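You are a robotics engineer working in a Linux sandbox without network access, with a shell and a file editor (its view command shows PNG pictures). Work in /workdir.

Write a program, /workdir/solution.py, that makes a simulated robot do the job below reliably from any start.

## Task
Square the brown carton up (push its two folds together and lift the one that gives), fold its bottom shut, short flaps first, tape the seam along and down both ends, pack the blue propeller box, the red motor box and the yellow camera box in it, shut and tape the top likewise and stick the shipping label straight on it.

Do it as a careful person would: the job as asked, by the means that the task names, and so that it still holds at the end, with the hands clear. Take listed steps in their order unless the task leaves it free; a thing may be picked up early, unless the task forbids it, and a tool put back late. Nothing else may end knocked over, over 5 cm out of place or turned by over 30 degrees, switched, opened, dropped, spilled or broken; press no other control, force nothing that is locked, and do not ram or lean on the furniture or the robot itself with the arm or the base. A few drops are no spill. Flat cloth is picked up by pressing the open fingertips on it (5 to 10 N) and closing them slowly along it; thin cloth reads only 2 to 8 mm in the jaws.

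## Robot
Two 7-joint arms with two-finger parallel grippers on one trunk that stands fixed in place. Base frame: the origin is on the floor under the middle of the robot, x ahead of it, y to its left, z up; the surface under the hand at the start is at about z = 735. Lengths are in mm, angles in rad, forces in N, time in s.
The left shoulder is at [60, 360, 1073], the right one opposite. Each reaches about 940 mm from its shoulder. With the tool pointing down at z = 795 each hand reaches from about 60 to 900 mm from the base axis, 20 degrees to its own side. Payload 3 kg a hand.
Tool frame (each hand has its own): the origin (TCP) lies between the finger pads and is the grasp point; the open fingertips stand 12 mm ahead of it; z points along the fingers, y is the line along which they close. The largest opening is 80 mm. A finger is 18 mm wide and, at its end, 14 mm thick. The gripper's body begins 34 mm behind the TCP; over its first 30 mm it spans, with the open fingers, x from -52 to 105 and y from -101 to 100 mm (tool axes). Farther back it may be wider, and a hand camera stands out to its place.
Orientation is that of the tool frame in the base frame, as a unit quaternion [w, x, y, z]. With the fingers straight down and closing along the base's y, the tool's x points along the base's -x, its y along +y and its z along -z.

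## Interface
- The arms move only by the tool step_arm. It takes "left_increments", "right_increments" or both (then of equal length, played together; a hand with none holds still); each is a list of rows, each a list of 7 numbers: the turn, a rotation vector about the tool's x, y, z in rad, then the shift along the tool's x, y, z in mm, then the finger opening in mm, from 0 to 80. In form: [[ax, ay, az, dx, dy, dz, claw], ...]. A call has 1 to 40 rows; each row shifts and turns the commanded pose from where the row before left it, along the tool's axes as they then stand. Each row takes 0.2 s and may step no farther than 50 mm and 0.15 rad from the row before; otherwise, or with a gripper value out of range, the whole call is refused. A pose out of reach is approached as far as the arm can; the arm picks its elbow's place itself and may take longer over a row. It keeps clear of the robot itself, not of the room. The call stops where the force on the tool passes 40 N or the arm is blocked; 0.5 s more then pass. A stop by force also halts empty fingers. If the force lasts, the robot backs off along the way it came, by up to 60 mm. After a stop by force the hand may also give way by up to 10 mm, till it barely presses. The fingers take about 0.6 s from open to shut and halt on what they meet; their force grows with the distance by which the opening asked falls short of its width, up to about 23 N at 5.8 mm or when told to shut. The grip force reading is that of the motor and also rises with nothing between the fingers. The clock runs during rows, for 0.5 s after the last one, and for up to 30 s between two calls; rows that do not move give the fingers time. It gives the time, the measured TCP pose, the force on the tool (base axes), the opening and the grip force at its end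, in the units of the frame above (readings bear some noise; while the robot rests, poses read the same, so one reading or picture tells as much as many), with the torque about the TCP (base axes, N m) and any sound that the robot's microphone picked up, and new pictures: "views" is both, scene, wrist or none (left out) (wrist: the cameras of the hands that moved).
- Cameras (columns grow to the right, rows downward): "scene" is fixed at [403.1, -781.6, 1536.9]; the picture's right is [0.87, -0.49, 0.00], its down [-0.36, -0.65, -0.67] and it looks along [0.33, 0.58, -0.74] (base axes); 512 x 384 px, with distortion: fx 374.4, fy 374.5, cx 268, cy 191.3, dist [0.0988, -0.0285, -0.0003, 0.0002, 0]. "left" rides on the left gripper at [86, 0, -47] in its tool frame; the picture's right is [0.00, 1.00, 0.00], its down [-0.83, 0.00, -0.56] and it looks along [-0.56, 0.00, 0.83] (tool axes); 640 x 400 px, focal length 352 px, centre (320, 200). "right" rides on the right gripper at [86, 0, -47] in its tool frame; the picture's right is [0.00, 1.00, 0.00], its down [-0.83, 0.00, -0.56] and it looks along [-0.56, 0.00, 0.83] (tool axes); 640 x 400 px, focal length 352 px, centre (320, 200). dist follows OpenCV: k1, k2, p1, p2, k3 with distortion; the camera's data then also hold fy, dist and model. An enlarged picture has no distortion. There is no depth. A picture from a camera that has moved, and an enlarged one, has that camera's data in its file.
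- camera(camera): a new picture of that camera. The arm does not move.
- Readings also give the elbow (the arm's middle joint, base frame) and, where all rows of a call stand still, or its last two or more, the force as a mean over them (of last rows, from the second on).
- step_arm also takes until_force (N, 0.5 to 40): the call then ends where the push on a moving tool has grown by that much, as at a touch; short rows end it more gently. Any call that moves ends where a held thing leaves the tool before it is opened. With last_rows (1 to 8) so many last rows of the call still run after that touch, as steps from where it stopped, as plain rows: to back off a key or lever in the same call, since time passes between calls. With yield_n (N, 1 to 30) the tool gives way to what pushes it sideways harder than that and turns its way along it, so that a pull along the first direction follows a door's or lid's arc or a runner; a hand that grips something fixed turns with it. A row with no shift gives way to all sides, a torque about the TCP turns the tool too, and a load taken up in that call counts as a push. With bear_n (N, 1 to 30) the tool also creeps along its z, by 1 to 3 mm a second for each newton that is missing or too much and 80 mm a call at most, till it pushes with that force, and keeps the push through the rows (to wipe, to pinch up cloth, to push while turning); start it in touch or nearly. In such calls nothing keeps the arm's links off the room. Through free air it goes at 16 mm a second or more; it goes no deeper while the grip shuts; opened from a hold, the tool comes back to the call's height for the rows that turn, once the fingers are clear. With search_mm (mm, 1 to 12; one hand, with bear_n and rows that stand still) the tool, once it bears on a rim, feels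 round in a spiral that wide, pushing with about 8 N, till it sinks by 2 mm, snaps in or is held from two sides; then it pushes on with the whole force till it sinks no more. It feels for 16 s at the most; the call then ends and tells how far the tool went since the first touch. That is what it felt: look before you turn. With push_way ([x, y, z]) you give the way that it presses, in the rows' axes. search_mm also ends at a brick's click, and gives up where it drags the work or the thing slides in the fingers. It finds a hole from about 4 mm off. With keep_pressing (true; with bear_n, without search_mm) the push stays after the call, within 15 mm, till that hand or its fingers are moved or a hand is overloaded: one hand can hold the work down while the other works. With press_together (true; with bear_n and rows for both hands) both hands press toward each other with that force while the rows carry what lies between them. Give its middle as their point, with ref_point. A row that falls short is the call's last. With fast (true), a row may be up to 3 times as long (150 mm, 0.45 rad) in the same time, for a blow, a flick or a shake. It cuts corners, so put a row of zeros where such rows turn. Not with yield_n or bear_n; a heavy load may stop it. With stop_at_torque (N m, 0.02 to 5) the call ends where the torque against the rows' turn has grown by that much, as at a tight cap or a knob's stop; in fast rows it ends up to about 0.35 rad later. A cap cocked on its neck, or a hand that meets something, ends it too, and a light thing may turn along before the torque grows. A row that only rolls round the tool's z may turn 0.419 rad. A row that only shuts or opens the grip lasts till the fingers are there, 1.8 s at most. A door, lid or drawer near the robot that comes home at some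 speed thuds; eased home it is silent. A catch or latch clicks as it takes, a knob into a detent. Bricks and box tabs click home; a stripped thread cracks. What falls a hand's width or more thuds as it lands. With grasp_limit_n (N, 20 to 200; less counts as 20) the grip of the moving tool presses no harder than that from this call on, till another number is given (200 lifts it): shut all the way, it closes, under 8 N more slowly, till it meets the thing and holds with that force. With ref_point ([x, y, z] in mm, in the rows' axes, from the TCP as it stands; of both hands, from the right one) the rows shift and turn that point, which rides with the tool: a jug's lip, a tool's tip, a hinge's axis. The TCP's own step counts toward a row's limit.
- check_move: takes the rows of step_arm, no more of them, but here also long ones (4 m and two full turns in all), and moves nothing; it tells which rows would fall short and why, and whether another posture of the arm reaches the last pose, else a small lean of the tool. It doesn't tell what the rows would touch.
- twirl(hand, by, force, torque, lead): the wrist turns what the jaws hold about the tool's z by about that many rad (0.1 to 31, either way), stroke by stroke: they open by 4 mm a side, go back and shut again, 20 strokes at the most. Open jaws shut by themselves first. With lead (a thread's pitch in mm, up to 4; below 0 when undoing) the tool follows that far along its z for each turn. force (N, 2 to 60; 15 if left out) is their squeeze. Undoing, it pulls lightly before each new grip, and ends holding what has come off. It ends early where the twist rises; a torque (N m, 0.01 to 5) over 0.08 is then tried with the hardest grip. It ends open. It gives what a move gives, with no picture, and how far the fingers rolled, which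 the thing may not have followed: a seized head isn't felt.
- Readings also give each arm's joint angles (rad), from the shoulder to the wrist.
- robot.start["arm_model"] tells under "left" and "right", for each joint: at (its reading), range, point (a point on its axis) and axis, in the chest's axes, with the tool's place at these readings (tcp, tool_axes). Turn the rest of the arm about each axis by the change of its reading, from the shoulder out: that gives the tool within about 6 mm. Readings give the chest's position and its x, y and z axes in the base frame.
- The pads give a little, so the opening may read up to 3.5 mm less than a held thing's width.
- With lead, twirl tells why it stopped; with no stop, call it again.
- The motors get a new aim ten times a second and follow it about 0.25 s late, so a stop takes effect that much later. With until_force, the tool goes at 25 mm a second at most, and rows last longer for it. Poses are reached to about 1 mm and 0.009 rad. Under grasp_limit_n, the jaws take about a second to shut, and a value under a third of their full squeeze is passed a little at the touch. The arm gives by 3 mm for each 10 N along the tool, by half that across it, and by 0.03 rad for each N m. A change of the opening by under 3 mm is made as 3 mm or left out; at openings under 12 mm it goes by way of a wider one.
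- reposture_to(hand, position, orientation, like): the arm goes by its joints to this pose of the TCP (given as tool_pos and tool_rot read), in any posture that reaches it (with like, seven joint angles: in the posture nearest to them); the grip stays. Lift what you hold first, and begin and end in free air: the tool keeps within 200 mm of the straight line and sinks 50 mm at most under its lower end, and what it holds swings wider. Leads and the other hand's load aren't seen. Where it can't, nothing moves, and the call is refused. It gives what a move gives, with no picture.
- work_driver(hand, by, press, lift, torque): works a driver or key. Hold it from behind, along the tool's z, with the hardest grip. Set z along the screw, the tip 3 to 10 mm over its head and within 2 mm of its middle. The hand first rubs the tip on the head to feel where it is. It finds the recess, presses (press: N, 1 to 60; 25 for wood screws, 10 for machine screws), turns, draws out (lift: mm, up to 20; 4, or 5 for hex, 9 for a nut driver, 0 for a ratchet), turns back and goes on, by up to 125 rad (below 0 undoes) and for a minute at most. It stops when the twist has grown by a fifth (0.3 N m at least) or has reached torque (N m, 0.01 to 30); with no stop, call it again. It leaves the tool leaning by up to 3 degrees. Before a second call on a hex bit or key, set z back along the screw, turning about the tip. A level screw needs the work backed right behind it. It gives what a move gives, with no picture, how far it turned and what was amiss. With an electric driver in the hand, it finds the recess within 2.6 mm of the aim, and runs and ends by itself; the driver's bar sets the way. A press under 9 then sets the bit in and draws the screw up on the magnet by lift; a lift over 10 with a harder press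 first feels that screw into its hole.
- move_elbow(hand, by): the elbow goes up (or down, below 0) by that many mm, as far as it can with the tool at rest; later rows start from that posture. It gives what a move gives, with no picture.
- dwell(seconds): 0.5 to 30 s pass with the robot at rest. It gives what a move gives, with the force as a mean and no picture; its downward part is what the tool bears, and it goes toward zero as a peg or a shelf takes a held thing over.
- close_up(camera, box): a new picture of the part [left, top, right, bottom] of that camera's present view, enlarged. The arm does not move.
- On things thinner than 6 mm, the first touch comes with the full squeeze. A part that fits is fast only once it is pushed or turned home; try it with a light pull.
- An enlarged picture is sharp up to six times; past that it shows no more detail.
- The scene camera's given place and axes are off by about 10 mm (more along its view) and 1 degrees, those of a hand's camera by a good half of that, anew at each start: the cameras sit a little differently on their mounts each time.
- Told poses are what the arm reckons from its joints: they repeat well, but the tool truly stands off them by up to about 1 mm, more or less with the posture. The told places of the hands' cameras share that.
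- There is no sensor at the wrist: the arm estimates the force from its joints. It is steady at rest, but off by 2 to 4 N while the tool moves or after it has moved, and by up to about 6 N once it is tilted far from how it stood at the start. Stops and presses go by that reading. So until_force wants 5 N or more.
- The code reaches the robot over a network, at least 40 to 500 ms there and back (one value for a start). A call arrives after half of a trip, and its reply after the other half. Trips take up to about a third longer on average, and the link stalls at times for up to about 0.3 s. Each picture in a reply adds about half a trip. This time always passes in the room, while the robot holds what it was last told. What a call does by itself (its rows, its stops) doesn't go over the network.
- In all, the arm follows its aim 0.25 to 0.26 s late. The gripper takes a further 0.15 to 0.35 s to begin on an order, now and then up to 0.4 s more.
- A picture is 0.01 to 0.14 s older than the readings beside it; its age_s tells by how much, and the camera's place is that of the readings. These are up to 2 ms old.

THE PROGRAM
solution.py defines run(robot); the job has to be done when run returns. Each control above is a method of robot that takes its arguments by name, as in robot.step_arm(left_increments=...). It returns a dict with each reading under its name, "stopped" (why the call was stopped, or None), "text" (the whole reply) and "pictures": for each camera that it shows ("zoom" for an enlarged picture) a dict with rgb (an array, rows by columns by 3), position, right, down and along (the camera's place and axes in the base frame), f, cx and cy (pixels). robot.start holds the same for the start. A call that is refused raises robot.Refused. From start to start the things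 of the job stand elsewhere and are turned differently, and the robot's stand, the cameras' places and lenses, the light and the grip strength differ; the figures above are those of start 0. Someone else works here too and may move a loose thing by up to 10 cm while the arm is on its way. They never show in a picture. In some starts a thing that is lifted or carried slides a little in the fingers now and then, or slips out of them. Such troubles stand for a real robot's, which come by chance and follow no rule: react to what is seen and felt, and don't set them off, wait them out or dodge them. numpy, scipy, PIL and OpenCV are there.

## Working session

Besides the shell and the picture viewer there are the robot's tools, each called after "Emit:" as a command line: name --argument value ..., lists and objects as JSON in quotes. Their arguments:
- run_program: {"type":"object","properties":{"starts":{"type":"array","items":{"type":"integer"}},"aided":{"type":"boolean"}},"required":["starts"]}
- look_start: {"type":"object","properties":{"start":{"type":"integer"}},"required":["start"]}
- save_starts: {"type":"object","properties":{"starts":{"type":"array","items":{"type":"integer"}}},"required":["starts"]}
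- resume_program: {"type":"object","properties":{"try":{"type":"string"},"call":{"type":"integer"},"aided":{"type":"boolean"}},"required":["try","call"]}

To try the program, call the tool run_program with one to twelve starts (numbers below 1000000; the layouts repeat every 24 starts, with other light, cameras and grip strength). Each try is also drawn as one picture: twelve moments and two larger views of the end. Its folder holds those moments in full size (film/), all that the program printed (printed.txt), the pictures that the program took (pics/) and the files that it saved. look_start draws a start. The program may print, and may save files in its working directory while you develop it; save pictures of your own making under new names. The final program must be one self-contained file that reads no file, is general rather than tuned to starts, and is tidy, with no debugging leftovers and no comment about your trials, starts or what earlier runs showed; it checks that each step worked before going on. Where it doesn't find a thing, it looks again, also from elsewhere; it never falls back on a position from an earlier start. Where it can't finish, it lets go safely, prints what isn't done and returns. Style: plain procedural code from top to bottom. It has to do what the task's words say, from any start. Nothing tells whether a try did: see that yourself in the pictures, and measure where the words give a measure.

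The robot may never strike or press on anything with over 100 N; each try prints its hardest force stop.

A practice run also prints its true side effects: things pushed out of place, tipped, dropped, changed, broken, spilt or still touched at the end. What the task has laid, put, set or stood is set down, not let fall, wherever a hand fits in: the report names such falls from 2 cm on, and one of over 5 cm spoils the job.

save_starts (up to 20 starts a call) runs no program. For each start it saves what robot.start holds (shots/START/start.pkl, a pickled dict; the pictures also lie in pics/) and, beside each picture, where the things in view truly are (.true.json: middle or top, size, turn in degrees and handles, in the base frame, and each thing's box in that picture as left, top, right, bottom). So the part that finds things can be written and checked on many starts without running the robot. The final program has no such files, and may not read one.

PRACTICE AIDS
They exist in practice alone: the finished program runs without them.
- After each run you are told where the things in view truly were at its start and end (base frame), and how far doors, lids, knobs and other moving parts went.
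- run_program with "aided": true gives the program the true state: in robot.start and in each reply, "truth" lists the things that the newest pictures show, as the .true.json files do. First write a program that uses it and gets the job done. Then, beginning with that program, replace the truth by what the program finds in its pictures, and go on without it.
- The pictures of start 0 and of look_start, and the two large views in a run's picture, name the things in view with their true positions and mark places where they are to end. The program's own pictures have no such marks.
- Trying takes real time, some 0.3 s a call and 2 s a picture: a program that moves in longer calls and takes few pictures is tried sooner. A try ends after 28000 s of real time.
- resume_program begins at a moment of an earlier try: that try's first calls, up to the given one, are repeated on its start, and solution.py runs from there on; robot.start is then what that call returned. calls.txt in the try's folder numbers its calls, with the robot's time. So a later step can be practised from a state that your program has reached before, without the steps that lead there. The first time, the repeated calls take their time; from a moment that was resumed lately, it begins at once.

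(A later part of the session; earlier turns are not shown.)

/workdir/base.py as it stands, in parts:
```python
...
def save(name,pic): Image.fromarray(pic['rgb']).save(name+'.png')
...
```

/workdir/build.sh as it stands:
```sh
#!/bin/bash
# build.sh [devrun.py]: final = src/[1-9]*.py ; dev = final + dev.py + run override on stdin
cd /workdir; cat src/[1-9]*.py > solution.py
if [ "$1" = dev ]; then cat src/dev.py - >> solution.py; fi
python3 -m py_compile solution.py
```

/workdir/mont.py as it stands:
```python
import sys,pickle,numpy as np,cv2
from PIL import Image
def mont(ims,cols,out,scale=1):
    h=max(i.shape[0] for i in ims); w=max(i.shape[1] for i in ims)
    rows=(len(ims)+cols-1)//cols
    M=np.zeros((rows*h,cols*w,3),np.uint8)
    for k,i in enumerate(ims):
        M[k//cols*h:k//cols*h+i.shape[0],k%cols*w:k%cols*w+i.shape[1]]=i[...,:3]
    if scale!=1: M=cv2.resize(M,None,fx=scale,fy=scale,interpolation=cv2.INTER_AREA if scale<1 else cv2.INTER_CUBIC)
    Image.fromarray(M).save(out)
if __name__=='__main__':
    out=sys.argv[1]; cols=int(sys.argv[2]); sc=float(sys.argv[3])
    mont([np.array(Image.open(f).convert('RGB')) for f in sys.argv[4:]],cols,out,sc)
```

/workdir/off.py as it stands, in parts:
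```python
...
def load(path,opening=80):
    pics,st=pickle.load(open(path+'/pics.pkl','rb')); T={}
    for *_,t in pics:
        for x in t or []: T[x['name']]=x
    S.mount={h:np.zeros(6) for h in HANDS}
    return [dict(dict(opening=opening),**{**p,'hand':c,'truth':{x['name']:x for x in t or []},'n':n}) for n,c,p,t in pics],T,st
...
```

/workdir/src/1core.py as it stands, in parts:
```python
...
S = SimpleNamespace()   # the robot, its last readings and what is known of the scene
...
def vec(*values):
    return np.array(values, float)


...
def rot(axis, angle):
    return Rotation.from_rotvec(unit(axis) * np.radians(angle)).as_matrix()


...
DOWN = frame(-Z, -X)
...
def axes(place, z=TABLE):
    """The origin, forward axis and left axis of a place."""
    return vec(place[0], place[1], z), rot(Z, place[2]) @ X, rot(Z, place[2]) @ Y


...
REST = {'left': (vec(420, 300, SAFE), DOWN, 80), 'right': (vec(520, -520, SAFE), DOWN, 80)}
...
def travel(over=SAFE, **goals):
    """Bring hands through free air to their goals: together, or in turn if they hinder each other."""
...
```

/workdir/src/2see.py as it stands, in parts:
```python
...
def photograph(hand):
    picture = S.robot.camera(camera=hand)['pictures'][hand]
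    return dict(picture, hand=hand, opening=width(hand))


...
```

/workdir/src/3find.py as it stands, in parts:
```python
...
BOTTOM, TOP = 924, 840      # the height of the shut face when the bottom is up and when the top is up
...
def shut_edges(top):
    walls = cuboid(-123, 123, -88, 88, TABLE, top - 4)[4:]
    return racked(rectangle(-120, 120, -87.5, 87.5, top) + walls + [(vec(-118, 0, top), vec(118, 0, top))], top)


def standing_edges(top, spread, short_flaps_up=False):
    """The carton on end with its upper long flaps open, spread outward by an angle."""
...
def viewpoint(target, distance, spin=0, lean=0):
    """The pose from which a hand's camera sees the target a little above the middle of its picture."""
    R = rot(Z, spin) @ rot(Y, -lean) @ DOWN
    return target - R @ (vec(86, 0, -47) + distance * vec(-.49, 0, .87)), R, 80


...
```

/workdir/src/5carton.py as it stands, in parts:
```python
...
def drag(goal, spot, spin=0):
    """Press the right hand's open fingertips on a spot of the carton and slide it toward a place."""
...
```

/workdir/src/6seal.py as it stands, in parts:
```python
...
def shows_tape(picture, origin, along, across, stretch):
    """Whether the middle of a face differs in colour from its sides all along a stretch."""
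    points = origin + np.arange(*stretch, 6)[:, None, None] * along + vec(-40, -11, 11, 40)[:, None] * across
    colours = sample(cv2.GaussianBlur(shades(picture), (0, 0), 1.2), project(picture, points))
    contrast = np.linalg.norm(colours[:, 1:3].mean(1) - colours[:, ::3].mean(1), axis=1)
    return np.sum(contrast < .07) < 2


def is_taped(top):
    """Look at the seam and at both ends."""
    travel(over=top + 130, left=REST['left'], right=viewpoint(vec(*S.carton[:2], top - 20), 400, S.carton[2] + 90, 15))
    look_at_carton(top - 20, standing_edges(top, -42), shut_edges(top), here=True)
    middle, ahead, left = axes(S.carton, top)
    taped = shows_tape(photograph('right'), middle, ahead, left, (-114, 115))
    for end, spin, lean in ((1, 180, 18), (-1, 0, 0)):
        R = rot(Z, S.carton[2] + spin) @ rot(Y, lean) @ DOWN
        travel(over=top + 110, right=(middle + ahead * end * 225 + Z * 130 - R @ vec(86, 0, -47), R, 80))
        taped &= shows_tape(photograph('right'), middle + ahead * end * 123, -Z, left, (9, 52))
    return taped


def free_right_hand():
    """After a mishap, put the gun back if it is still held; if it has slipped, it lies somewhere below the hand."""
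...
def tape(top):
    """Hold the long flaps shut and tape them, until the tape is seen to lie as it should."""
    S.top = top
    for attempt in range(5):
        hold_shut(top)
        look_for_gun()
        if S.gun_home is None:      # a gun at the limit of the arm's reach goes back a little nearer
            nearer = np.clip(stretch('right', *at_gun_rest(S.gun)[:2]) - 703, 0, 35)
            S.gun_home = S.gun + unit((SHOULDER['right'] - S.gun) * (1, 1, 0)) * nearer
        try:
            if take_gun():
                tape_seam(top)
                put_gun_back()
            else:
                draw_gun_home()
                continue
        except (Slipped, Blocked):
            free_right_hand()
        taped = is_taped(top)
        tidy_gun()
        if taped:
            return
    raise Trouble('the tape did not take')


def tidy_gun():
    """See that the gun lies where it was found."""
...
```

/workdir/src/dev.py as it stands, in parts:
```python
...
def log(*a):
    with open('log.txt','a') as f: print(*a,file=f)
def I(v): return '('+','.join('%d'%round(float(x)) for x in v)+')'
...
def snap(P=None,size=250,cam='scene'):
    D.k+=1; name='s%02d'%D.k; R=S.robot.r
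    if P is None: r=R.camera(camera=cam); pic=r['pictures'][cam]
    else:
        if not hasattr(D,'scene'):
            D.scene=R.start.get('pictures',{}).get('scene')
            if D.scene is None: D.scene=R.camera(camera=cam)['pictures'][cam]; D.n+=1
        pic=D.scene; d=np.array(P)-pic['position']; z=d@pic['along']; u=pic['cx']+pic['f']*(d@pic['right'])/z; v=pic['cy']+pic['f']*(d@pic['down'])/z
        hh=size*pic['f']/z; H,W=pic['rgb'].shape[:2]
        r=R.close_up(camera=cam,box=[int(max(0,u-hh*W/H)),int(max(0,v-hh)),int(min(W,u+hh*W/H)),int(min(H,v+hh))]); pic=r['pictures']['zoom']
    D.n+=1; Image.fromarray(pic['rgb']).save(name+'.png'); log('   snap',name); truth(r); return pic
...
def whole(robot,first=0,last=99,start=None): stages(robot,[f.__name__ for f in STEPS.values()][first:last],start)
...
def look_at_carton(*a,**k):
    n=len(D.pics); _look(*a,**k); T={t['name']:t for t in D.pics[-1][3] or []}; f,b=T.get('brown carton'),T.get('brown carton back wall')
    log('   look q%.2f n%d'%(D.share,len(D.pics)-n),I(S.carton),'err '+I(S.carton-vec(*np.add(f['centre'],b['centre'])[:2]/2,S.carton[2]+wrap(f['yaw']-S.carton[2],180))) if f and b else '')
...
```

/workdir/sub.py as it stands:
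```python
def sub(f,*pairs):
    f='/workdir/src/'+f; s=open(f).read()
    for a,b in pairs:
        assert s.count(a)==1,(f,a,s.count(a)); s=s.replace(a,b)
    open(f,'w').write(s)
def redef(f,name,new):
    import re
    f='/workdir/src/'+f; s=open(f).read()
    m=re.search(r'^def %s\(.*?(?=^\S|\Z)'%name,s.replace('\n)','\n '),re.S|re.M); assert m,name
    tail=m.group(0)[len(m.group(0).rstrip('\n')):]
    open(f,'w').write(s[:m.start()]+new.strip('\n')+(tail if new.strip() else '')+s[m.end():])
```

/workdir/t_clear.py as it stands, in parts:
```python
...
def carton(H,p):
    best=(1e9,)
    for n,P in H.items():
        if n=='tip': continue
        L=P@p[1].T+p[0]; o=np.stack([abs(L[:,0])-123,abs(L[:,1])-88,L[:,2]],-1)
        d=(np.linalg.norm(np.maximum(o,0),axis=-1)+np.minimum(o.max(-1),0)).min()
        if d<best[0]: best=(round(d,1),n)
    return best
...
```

View /workdir/v/m.png

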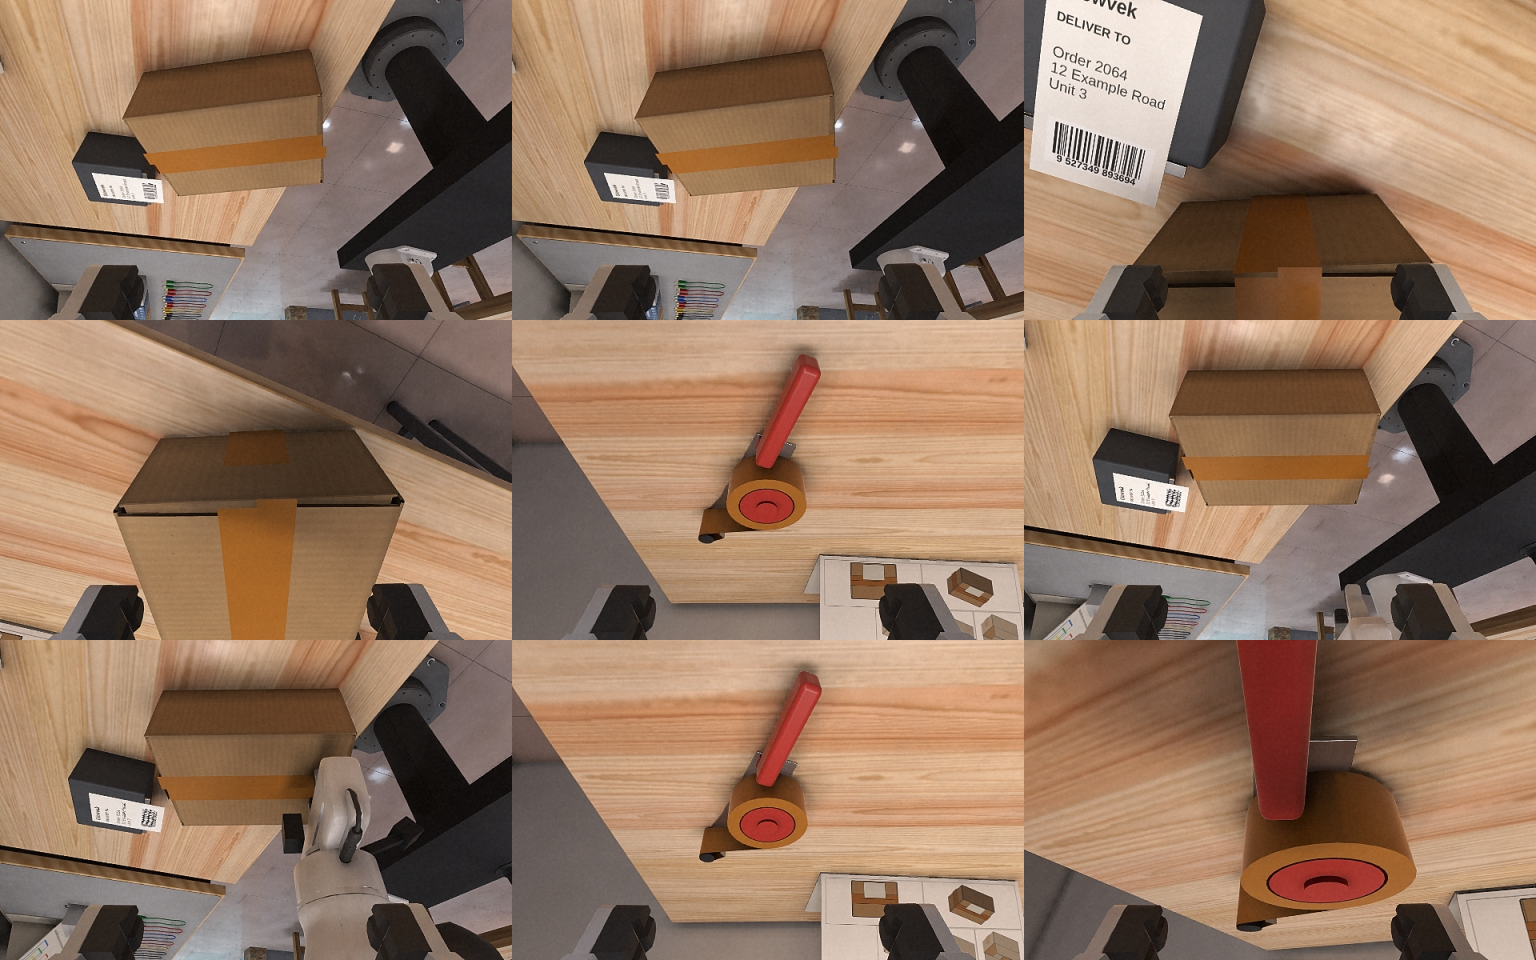

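```bash
cd /workdir && cat src/5carton.py src/7pack.py
```

```text
# ---------------------------------------------------------------- squaring the carton

def look_at_flat(guess):
    middle = placed(guess[None], vec(0, -85, TABLE)[None])[0, 0]

    def finder(picture):
        place = find_carton(picture, FLAT, guess, 45, 20, least=.6)
        return find_carton(picture, FLAT, guess, 130, 35) if place is None else place

    S.carton = seek('right', 'the carton', finder, around(middle, 430))


def drag(goal, spot, spin=0):
    """Press the right hand's open fingertips on a spot of the carton and slide it toward a place."""
    def pressing(place, lift=0):
        return placed(place[None], spot[None])[0, 0] + Z * lift, rot(Z, place[2] + spin) @ DOWN, 80

    way = goal - S.carton
    way[:2] += unit(way[:2]) * 6
    travel(over=spot[2] + 66, right=pressing(S.carton, 21))
    go('right', pressing(S.carton), step=6)
    go('right', pressing(S.carton + way * vec(.35, .5, .15)), pressing(S.carton + way), step=12, turn=3)
    go('right', pressing(S.carton + way, 36), step=18)


def drag_carton():
    """Slide the flat carton to the front of the table, where both hands reach it."""
    travel(over=S.clear, left=REST['left'])
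    look_at_flat(S.carton)
    for attempt in range(6):
        way = S.lying - S.carton
        if np.linalg.norm(way[:2]) < 14 and abs(way[2]) < 4:
            return
        drag(S.lying, vec(0, -105, 754))
        look_at_flat(S.lying)
    raise Trouble('the flat carton could not be brought into reach')


def square_up(harder):
    """Push the two folds together and swing the one that gives up; False if the carton did not open."""
    fold, _, left = axes(S.carton)
    fold, Rc, low = fold + left * 120, rot(Z, S.carton[2]), 16

    def stop(angle, squeeze):
        aside = max(9, 52 - 52 * cos(angle) / sin(angle)) - squeeze
        return fold + left * aside + Z * (low + 1.5 * (angle > 20)), Rc @ frame(-Z, Y), 50

    def catch(angle, squeeze):
        R = Rc @ rot(X, 6) @ DOWN
        corner = fold + left * (squeeze - 240 - 170 * cos(angle)) + Z * (170 * sin(angle) + 7.7 * cos(angle) + 2)
        return corner - Z * 80 * sin(6) - R @ vec(0, -40, 12), R, 80

    def through(*stages, step=6, **options):
        """Each stage is an angle of the walls and how far each hand presses in."""
        return move(left=[stop(*stage) for stage in stages], right=[catch(*stage) for stage in stages],
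                    step=step, **options)

    def gives():
        """Push with about 29 N and lift the right fold; the hands come closer if the carton opens."""
        with suppress(Blocked):
            through((2, 11))
            push, flat = (force('left') - force('right')) @ left / 2, (pose('left')[0] - pose('right')[0]) @ left
            if push > 10:
                full = min(1 + 10 * (29 + 1.5 * harder) / push, 19)
                through((2, full - 2), (2, full), (4, full), (6, full - 1))
                through((9, 10), (14, 6), (20, 5))
                return (pose('left')[0] - pose('right')[0]) @ left < flat - 5.5
        return False

    travel(over=S.clear, left=shifted(stop(2, -12), Z * 20), right=shifted(catch(2, -12), Z * 20))
    if through((2, -12), step=5, until_force=12):
        return False
    low += TABLE + 14.5 - .6 * harder - pose('left')[0][2]      # the fold gives only when it is pushed very low down
    if not gives():
        through((2, 3), (2, -12))
        return False
    for attempt in range(3):
        with suppress(Blocked):
            ahead = [angle for angle in (30, 45, 53, 60, 70, 80) if catch(angle, 5)[0][2] > pose('right')[0][2]]
            through(*[(angle, 5 - 2 * attempt) for angle in ahead], (90, 5))
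            go('left', shifted(S.aim['left'], left * 25), shifted(S.aim['left'], left * 60 + Z * 150))
            S.carton = vec(*(fold - left * 125)[:2], S.carton[2])
            return True
    raise Trouble('the carton jammed half open')


def step_onto_roof():
    """Walk the right hand's fingertips from the carton's edge onto its roof; one of them always stays pressed on."""
    left = axes(S.carton)[2]

    def stepping(foot, side, tilt, opening):
        R = rot(Z, S.carton[2]) @ rot(X, tilt) @ DOWN
        return foot - R @ vec(0, side * (opening / 2 + 7), 12), R, opening

    foot = S.aim['right'][0] + S.aim['right'][1] @ vec(0, 47, 12) - Z * 2
    openings = range(80, 15, -8)
    go('right', stepping(foot, 1, -7, 80), *[stepping(foot, 1, -7, o) for o in [*openings, 16, 16]], turn=3)
    foot = foot - left * 30
    go('right', stepping(foot, -1, 7, 16), *[stepping(foot, -1, 7, o) for o in [*openings[::-1], 80, 80]],
       stepping(foot - Z * 6, -1, 0, 80), turn=3)


def true_up():
    """Look into the lying carton and slide its roof until the walls stand plumb."""
    middle, ahead, _ = axes(S.carton, 820)

    def finder(picture):
        roof = find_carton(picture, ROOF, S.carton, 35, 10)
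        return None if roof is None else (roof, find_rack(picture, roof))

    travel(over=S.clear, left=viewpoint(middle - ahead * 110 + Y * 190, 330, -20, 15))
    views = around(middle - ahead * 90, 330, (-20, -35), 15)
    for attempt in range(3):
        roof, rack = seek('left', 'the squared carton', finder, views, here=attempt > 0)
        left = axes(roof)[2]
        S.carton = roof - left * rack
        if abs(rack + 2) < 1.6:
            return
        go('right', shifted(S.aim['right'], -left * (rack + 2)), step=4)
    if abs(rack + 2) > 3:
        raise Trouble('the carton would not stand square')


def crease_bottom_short_flaps():
    """Fold the short flaps into the lying carton, so far that they spring back to a right angle."""
    middle, ahead, left = axes(S.carton, 795)
    level = pointing(S.carton[2], 0)

    def pushing(side, angle):
        """The hand slants round the far flap's tip at first, and toward the end wall at last."""
        slant = np.interp(angle, (-15, 60, 90, 165), (-15 * (side < 0), 0, 0, 20 * side))
        arm = np.interp(angle, (0, 60, 110, 170), (70, 56, 47, 42))
        normal = left * side * cos(angle) - ahead * sin(angle)
        point = middle - ahead * (47 + arm * cos(angle)) + left * side * (118 - arm * sin(angle))
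        return touching(point + 2 * normal, normal, rot(Z, slant) @ level)

    def outside(y):
        return middle - ahead * 160 + left * y, level

    near = vec(max(S.edge - 100, 390), S.carton[1] + 250, 940)
    travel(over=960, left=(near, rot(Z, -45) @ DOWN, 0))
    reposture((near, level), POSTURES['level'])
    go('left', outside(170))
    for side in (1, -1):
        start = pushing(side, -17)
        go('left', back_off(start, 34), start, step=25)
        if go('left', *[pushing(side, angle) for angle in np.linspace(0, 182, 16)], step=8, turn=4, until_force=24):
            raise Trouble('a short flap jammed')
        eased = shifted(pushing(side, 165), -ahead * 10)
        go('left', eased, shifted(eased, -ahead * 60), outside(side * 60), step=15)
        go('right', shifted(S.aim['right'], left * 5 if side > 0 else Z * 40 - left * 10), step=8)


def stand_bottom_up():
    """Pinch the upper long flap and swing the carton on end."""
    S.clear = 1000
    S.carton = seek('right', 'the squared carton', lambda p: find_carton(p, ROOF, S.carton),
                    around(vec(*S.carton[:2], 910), 330, (90, 60, 0)))
    rest('right')
    middle, ahead, _ = axes(S.carton, 821.5)
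    pinch, R = middle - ahead * 109 + Z * 87, pointing(S.carton[2], 0, -90)

    def carrying(share, lift):
        tip = 90 * min(share, 1)
        spin = (S.standing[2] + 90 - S.carton[2]) * share / 2
        Q = rot(Z, spin + S.carton[2]) @ rot(Y, tip) @ rot(Z, -S.carton[2])
        spot = S.carton[:2] + (S.standing[:2] - S.carton[:2]) * share / 2
        return vec(*spot, TABLE + 137 * sin(tip) + 87 * cos(tip) + lift) + Q @ (pinch - middle), Q @ R

    go('left', (pinch - ahead * 75, R, 50))
    go('left', (pinch, R), step=15)
    if not 1 < grip('left', 0) < 7:
        raise Trouble('the long flap was missed')
    go('left', *[carrying(share, 20) for share in np.linspace(0, 2, 13)], step=25)
    go('left', carrying(2, 0), step=5)
    grip('left', 30)
    go('left', shifted(S.aim['left'], Z * 60))
    S.carton, S.clear, S.erect = S.standing.copy(), SAFE, True


def look_at_carton(z, *models, here=False):
    """Find the standing carton with the right hand's camera; it looks like one of the models."""
    def finder(picture):
        fits = [fit(picture, shades(picture), edges, S.carton, 110, 25) for edges in models]
        place, share = max(fits, key=lambda found: found[1])
        return place if share > .45 else None

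    views = around(vec(*S.carton[:2], z), 400, S.carton[2] + vec(90, 60, 0), 15)
    S.carton = seek('right', 'the carton', finder, views, here)


# ---------------------------------------------------------------- turning over and packing

def turn_over():
    """Take the carton between both hands by its long walls and turn it end over end."""
    def holding(turn, place, z, clearance):
        middle, _, left = axes(place, z)
        ways = {}
        for hand, side in SIDES.items():
            R = rot(left, turn - 180) @ pointing(place[2] - 90 * side, -14 * cos(turn))
            ways[hand] = middle + left * side * (88.3 + clearance + 9 * abs(left @ R @ X)) - R @ Z * 12, R, 80
        return ways

    def through(*stops, **options):
        move(**{hand: [holding(*stop)[hand] for stop in stops] for hand in HANDS}, **options)

    start, goal = S.carton, S.standing
    travel(over=1040, right=holding(180, start, 1040, 60)['right'])
    go('right', *[holding(turn, start, 1040, 60)['right'] for turn in range(150, -1, -30)])
    reach_across(holding(0, start, 1020, 45), 1080, 'across, rolled')
    through((0, start, 890, 22), (0, start, 851, 12))
    through((0, start, 851, -6), step=4)
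    if (force('left') - force('right')) @ axes(start)[2] < 10:
        raise Trouble('the carton is not between the hands')
    S.carrying = True
    through((0, start, 915, -6), step=15)
    through(*[(turn, start + (goal - start) * turn / 180, 915, -6) for turn in range(15, 181, 15)], turn=6)
    through((180, goal, 822, -6), step=18)
    through((180, goal, 807, -6), (180, goal, 807, 8), step=4)
    S.carrying = False
    through((180, goal, 830, 40), (180, goal, 960, 60))
    S.carton, S.clear = goal.copy(), 985


def slide(goal, spread):
    """Take the upright carton by its right long flap, which is spread by this angle, and slide it to a place."""
    def pinching(place, arm, opening):
        middle, ahead, left = axes(place, TOP - 1)
        R = rot(ahead, spread) @ rot(Z, place[2]) @ DOWN
        return middle - left * 86.5 - R @ Z * arm, R, opening

    start = S.carton
    travel(over=990, right=pinching(start, 120, 50))
    go('right', pinching(start, 66, 50), step=15)
    if not 1 < grip('right', 0) < 7:
        raise Trouble('the long flap was missed')
    go('right', *[pinching(start + (goal - start) * share, 66, 0) for share in np.linspace(0, 1, 7)], step=15, turn=5)
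    grip('right', 40)
    go('right', pinching(goal, 125, 40))
    S.carton = goal.copy()


def spread_long_flaps():
    """Bend the long top flaps outward, so that a hand fits in between them."""
    def arcs(*angles):
        return {hand: [on_long_flap(hand, TOP, angle, 68, 45, -1) for angle in angles] for hand in HANDS}

    reach_across({hand: shifted(path[0], Z * 60) for hand, path in arcs(24).items()}, 1030)
    sweep(arcs(24, 12, 0, -15, -30, -45, -60, -75, -88, -97))
    move(**{hand: path + [shifted(path[-1], Z * 70)] for hand, path in arcs(-70, -50, -30).items()}, step=15)
    rest('right')
    reposture((vec(*(axes(S.carton)[0] + axes(S.carton)[2] * 220)[:2], 1040), DOWN, 80), POSTURES['down'])


# How far to the left of the seam each box goes. The blue one lies across the floor and the others lie on it,
# so that all of them are clear of the short flaps' sweep.
PACKING = {'blue': 0, 'red': 38, 'yellow': -42}


def shows_inside(picture, colour, z):
    """Whether a box's colour shows within the carton's walls."""
    points = placed(S.carton[None], grid(np.arange(-110, 110, 3.), np.arange(-80, 80, 3.), z).reshape(-1, 3))[0]
    pixels = project(picture, points)
    seen = sample(colour_mask(picture, colour), pixels) * in_view(picture, pixels)
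    return seen.sum() * 9 > 400


def lower_in(colour, hold, top):
    """Set the held box down in the carton, its top at this height; False if something stays in its way."""
    middle, _, left = axes(S.carton)
    p, R = held_at(vec(*(middle + left * PACKING[colour])[:2], S.carton[2] + 90), top, hold)
    travel(over=S.clear, left=(vec(*p[:2], 965), R))
    for aside in (0, -7, 7):
        goal = p + left * aside - Z
        blocked = go('left', (vec(*goal[:2], S.aim['left'][0][2]), R), (goal, R), step=8, until_force=12)
        blocked = blocked and pose('left')[0][2] > p[2] + 12
        if not blocked:
            let_go(colour)
            break
        go('left', shifted(S.aim['left'], Z * 15))
    go('left', (vec(*goal[:2], S.clear), R), step=25)
    return not blocked


def pack(colour, floor):
    """Put a box into the carton, on top of what reaches up to this floor, and tell how high it stands."""
    for attempt in range(6):
        put_aside(colour)
        try:
            hold = take_box(colour, True)
            top = floor + S.boxes[colour][1][2]
            if hold is None:
                continue
            look_at_carton(TOP, OPEN)
            rest('right')
            if not lower_in(colour, hold, top):
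                set_down(colour, S.boxes[colour][0], hold)
                continue
        except Slipped:
            top = floor + BOXES[colour][2]
        travel(over=S.clear, left=viewpoint(vec(*S.carton[:2], TOP), 250, S.carton[2] - 45, 15))
        if shows_inside(photograph('left'), colour, floor + 30):
            del S.boxes[colour]
            return top
        look_for_box(colour)
    raise Trouble(f'the {colour} box could not be packed')


def pack_boxes():
    floor = pack('blue', 738.5)
    pack('red', floor)
    pack('yellow', floor)


def crease_top_short_flaps():
    """Fold both short flaps in, and pinch them against the end walls so that they spring back to a right angle."""
    middle, ahead, _ = axes(S.carton, 847)

    def hands(*stops):
        """Each stop is how far out the hands stand, the height of the fingertips and their opening."""
        R = {hand: rot(Z, S.carton[2] - 90 * side) @ rot(Y, 8) @ DOWN for hand, side in SIDES.items()}
        return {hand: [(middle - ahead * side * out + Z * z, R[hand], opening) for out, z, opening in stops]
                for hand, side in SIDES.items()}

    reposture(hands((140, 160, 0))['right'][0], POSTURES['right elbow out'], 'right')
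    travel(over=960, **{hand: path[0] for hand, path in hands((157, 110, 0)).items()})
    move(**hands((157, 62, 0)), step=20)
    move(**hands((135, 62, 0), (130, 59, 20), (128, 52, 43), (126, 42, 60),
                 (125.5, 30, 74), (125.5, 16, 80), (125.5, 3, 80)), step=4)
    move(**hands((125.5, -34, 80)), step=8)
    for out, opening in ((122, 60), (119, 40), (117, 26), (116.5, 14)):
        with suppress(Slipped):
            move(**hands(*[(out, -34, opening)] * 3))
    move(**hands((117, -34, 40), (120, -34, 70), (122, -34, 70), (125, 10, 70), (135, 50, 70), (140, 110, 70)), step=15)
```

```bash
cd /workdir && for s in 70 72 73 74 75 76 77 78 79 80 81; do ls runs/118_start$s/pics/*_right.png | tail -1; done > /tmp/l; python3 mont.py v/m.png 4 0.6 $(cat /tmp/l)
```

```text
(no output)
```

View /workdir/v/m.png

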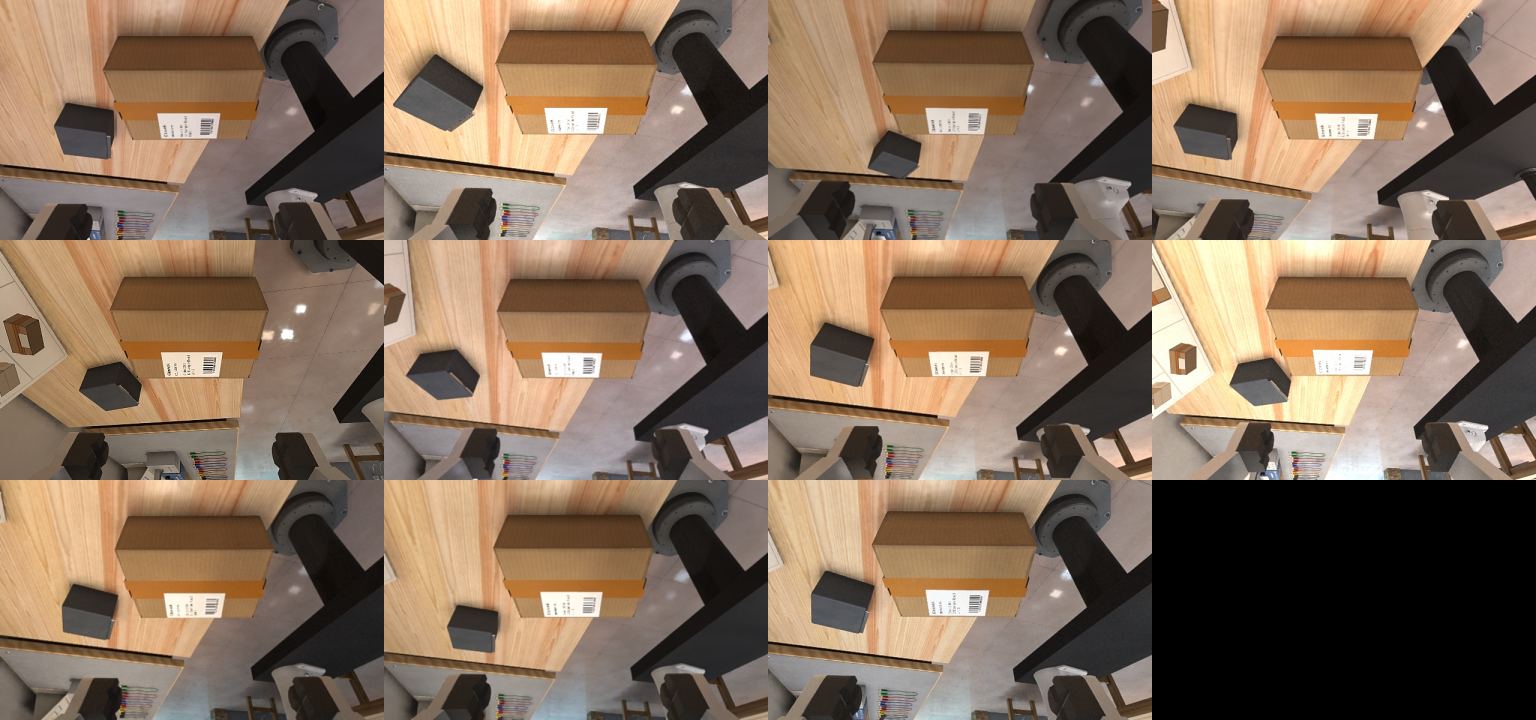

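```bash
cd /workdir && cat > ends.py <<'E'
"""ends.py RUN: for each try, the last two pictures of the carton's ends (hand camera low, beside an end)"""
import sys,glob,json,numpy as np
from PIL import Image,ImageDraw
out=[]
for d in sorted(glob.glob('runs/%s_*'%sys.argv[1]),key=lambda s:int(s.split('start')[1])):
    c=[]
    for f in sorted(glob.glob(d+'/pics/*_right.json')):
        j=json.load(open(f)); p=j.get('position') or j.get('camera',{}).get('position')
        if abs(p[2]-970)<6 and p[1]>-420: c.append(f)
    row=[Image.open(f.replace('.json','.png')).crop((120,90,520,400)).resize((258,200)) for f in c[-2:]]
    for im in row: ImageDraw.Draw(im).text((3,3),d.split('start')[1],fill=(0,0,255))
    out+=row+[Image.new('RGB',(258,200))]*(2-len(row))
W=6; M=Image.new('RGB',(258*W,200*((len(out)+W-1)//W)))
for i,im in enumerate(out): M.paste(im,(258*(i%W),200*(i//W)))
M.save('v/m.png')
E
head -c 400 runs/118_start70/pics/$(ls runs/118_start70/pics | grep right.json | tail -1); python3 ends.py 118
```

```text
{"position": [703.0, -445.2, 1104.7], "right": [-0.9651, -0.2616, 0.0052], "down": [-0.1672, 0.6319, 0.7569], "along": [-0.2013, 0.7296, -0.6536], "f": 352.2, "cx": 320.0, "cy": 200.0, "age_s": 0.031}
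```

View /workdir/v/m.png

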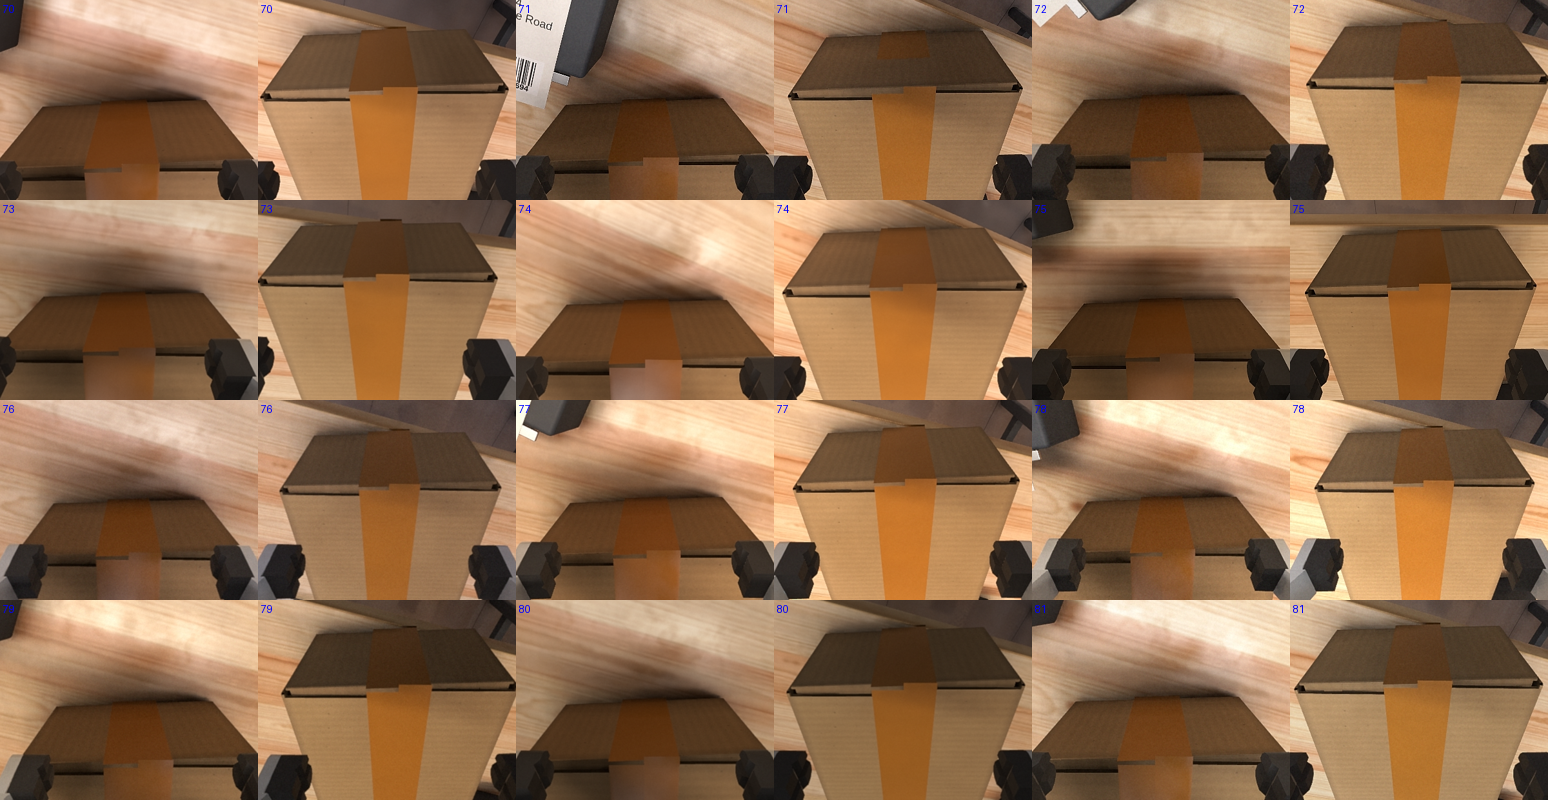

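```bash
cd /workdir && python3 - <<'E'
from sub import *
redef('6seal.py','is_taped','''def tape_seen(top):
    """Whether there is tape on the seam, on the far end and on the near end."""
    travel(over=top + 130, left=REST['left'], right=viewpoint(vec(*S.carton[:2], top - 20), 400, S.carton[2] + 90, 15))
    look_at_carton(top - 20, standing_edges(top, -42), shut_edges(top), here=True)
    middle, ahead, left = axes(S.carton, top)
    taped = [shows_tape(photograph('right'), middle, ahead, left, (-114, 115))]
    for end, spin, lean in ((1, 180, 18), (-1, 0, 0)):
        R = rot(Z, S.carton[2] + spin) @ rot(Y, lean) @ DOWN
        travel(over=top + 110, right=(middle + ahead * end * 225 + Z * 130 - R @ vec(86, 0, -47), R, 80))
        taped.append(shows_tape(photograph('right'), middle + ahead * end * 123, -Z, left, (9, 52)))
    return taped


def slide_back():
    """Slide the upright, shut carton back to its place if the gun has pushed it away."""
    for attempt in range(3):
        way = S.standing - S.carton
        if np.linalg.norm(way[:2]) < 10 and abs(way[2]) < 4:
            return
        drag(S.standing, vec(0, 0, TOP + 3), 90)
        look_at_carton(TOP - 20, shut_edges(TOP))
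''')
sub('6seal.py',("""        except (Slipped, Blocked):
            free_right_hand()
        taped = is_taped(top)
        tidy_gun()
        if taped:
            return
""","""        except (Slipped, Blocked, OutOfReach):
            free_right_hand()
        seam, *ends = tape_seen(top)
        tidy_gun()
        if seam and all(ends):
            return
        if seam and top == TOP:
            slide_back()
"""))
E
cat >> src/dev.py <<'E'
_ts=tape_seen
def tape_seen(top):
    r=_ts(top); log('   tape_seen',[bool(x) for x in r],'standing',I(S.standing)); return r
E
./build.sh dev <<'E'
def run(robot): whole(robot)
E
```

```text
(no output)
```

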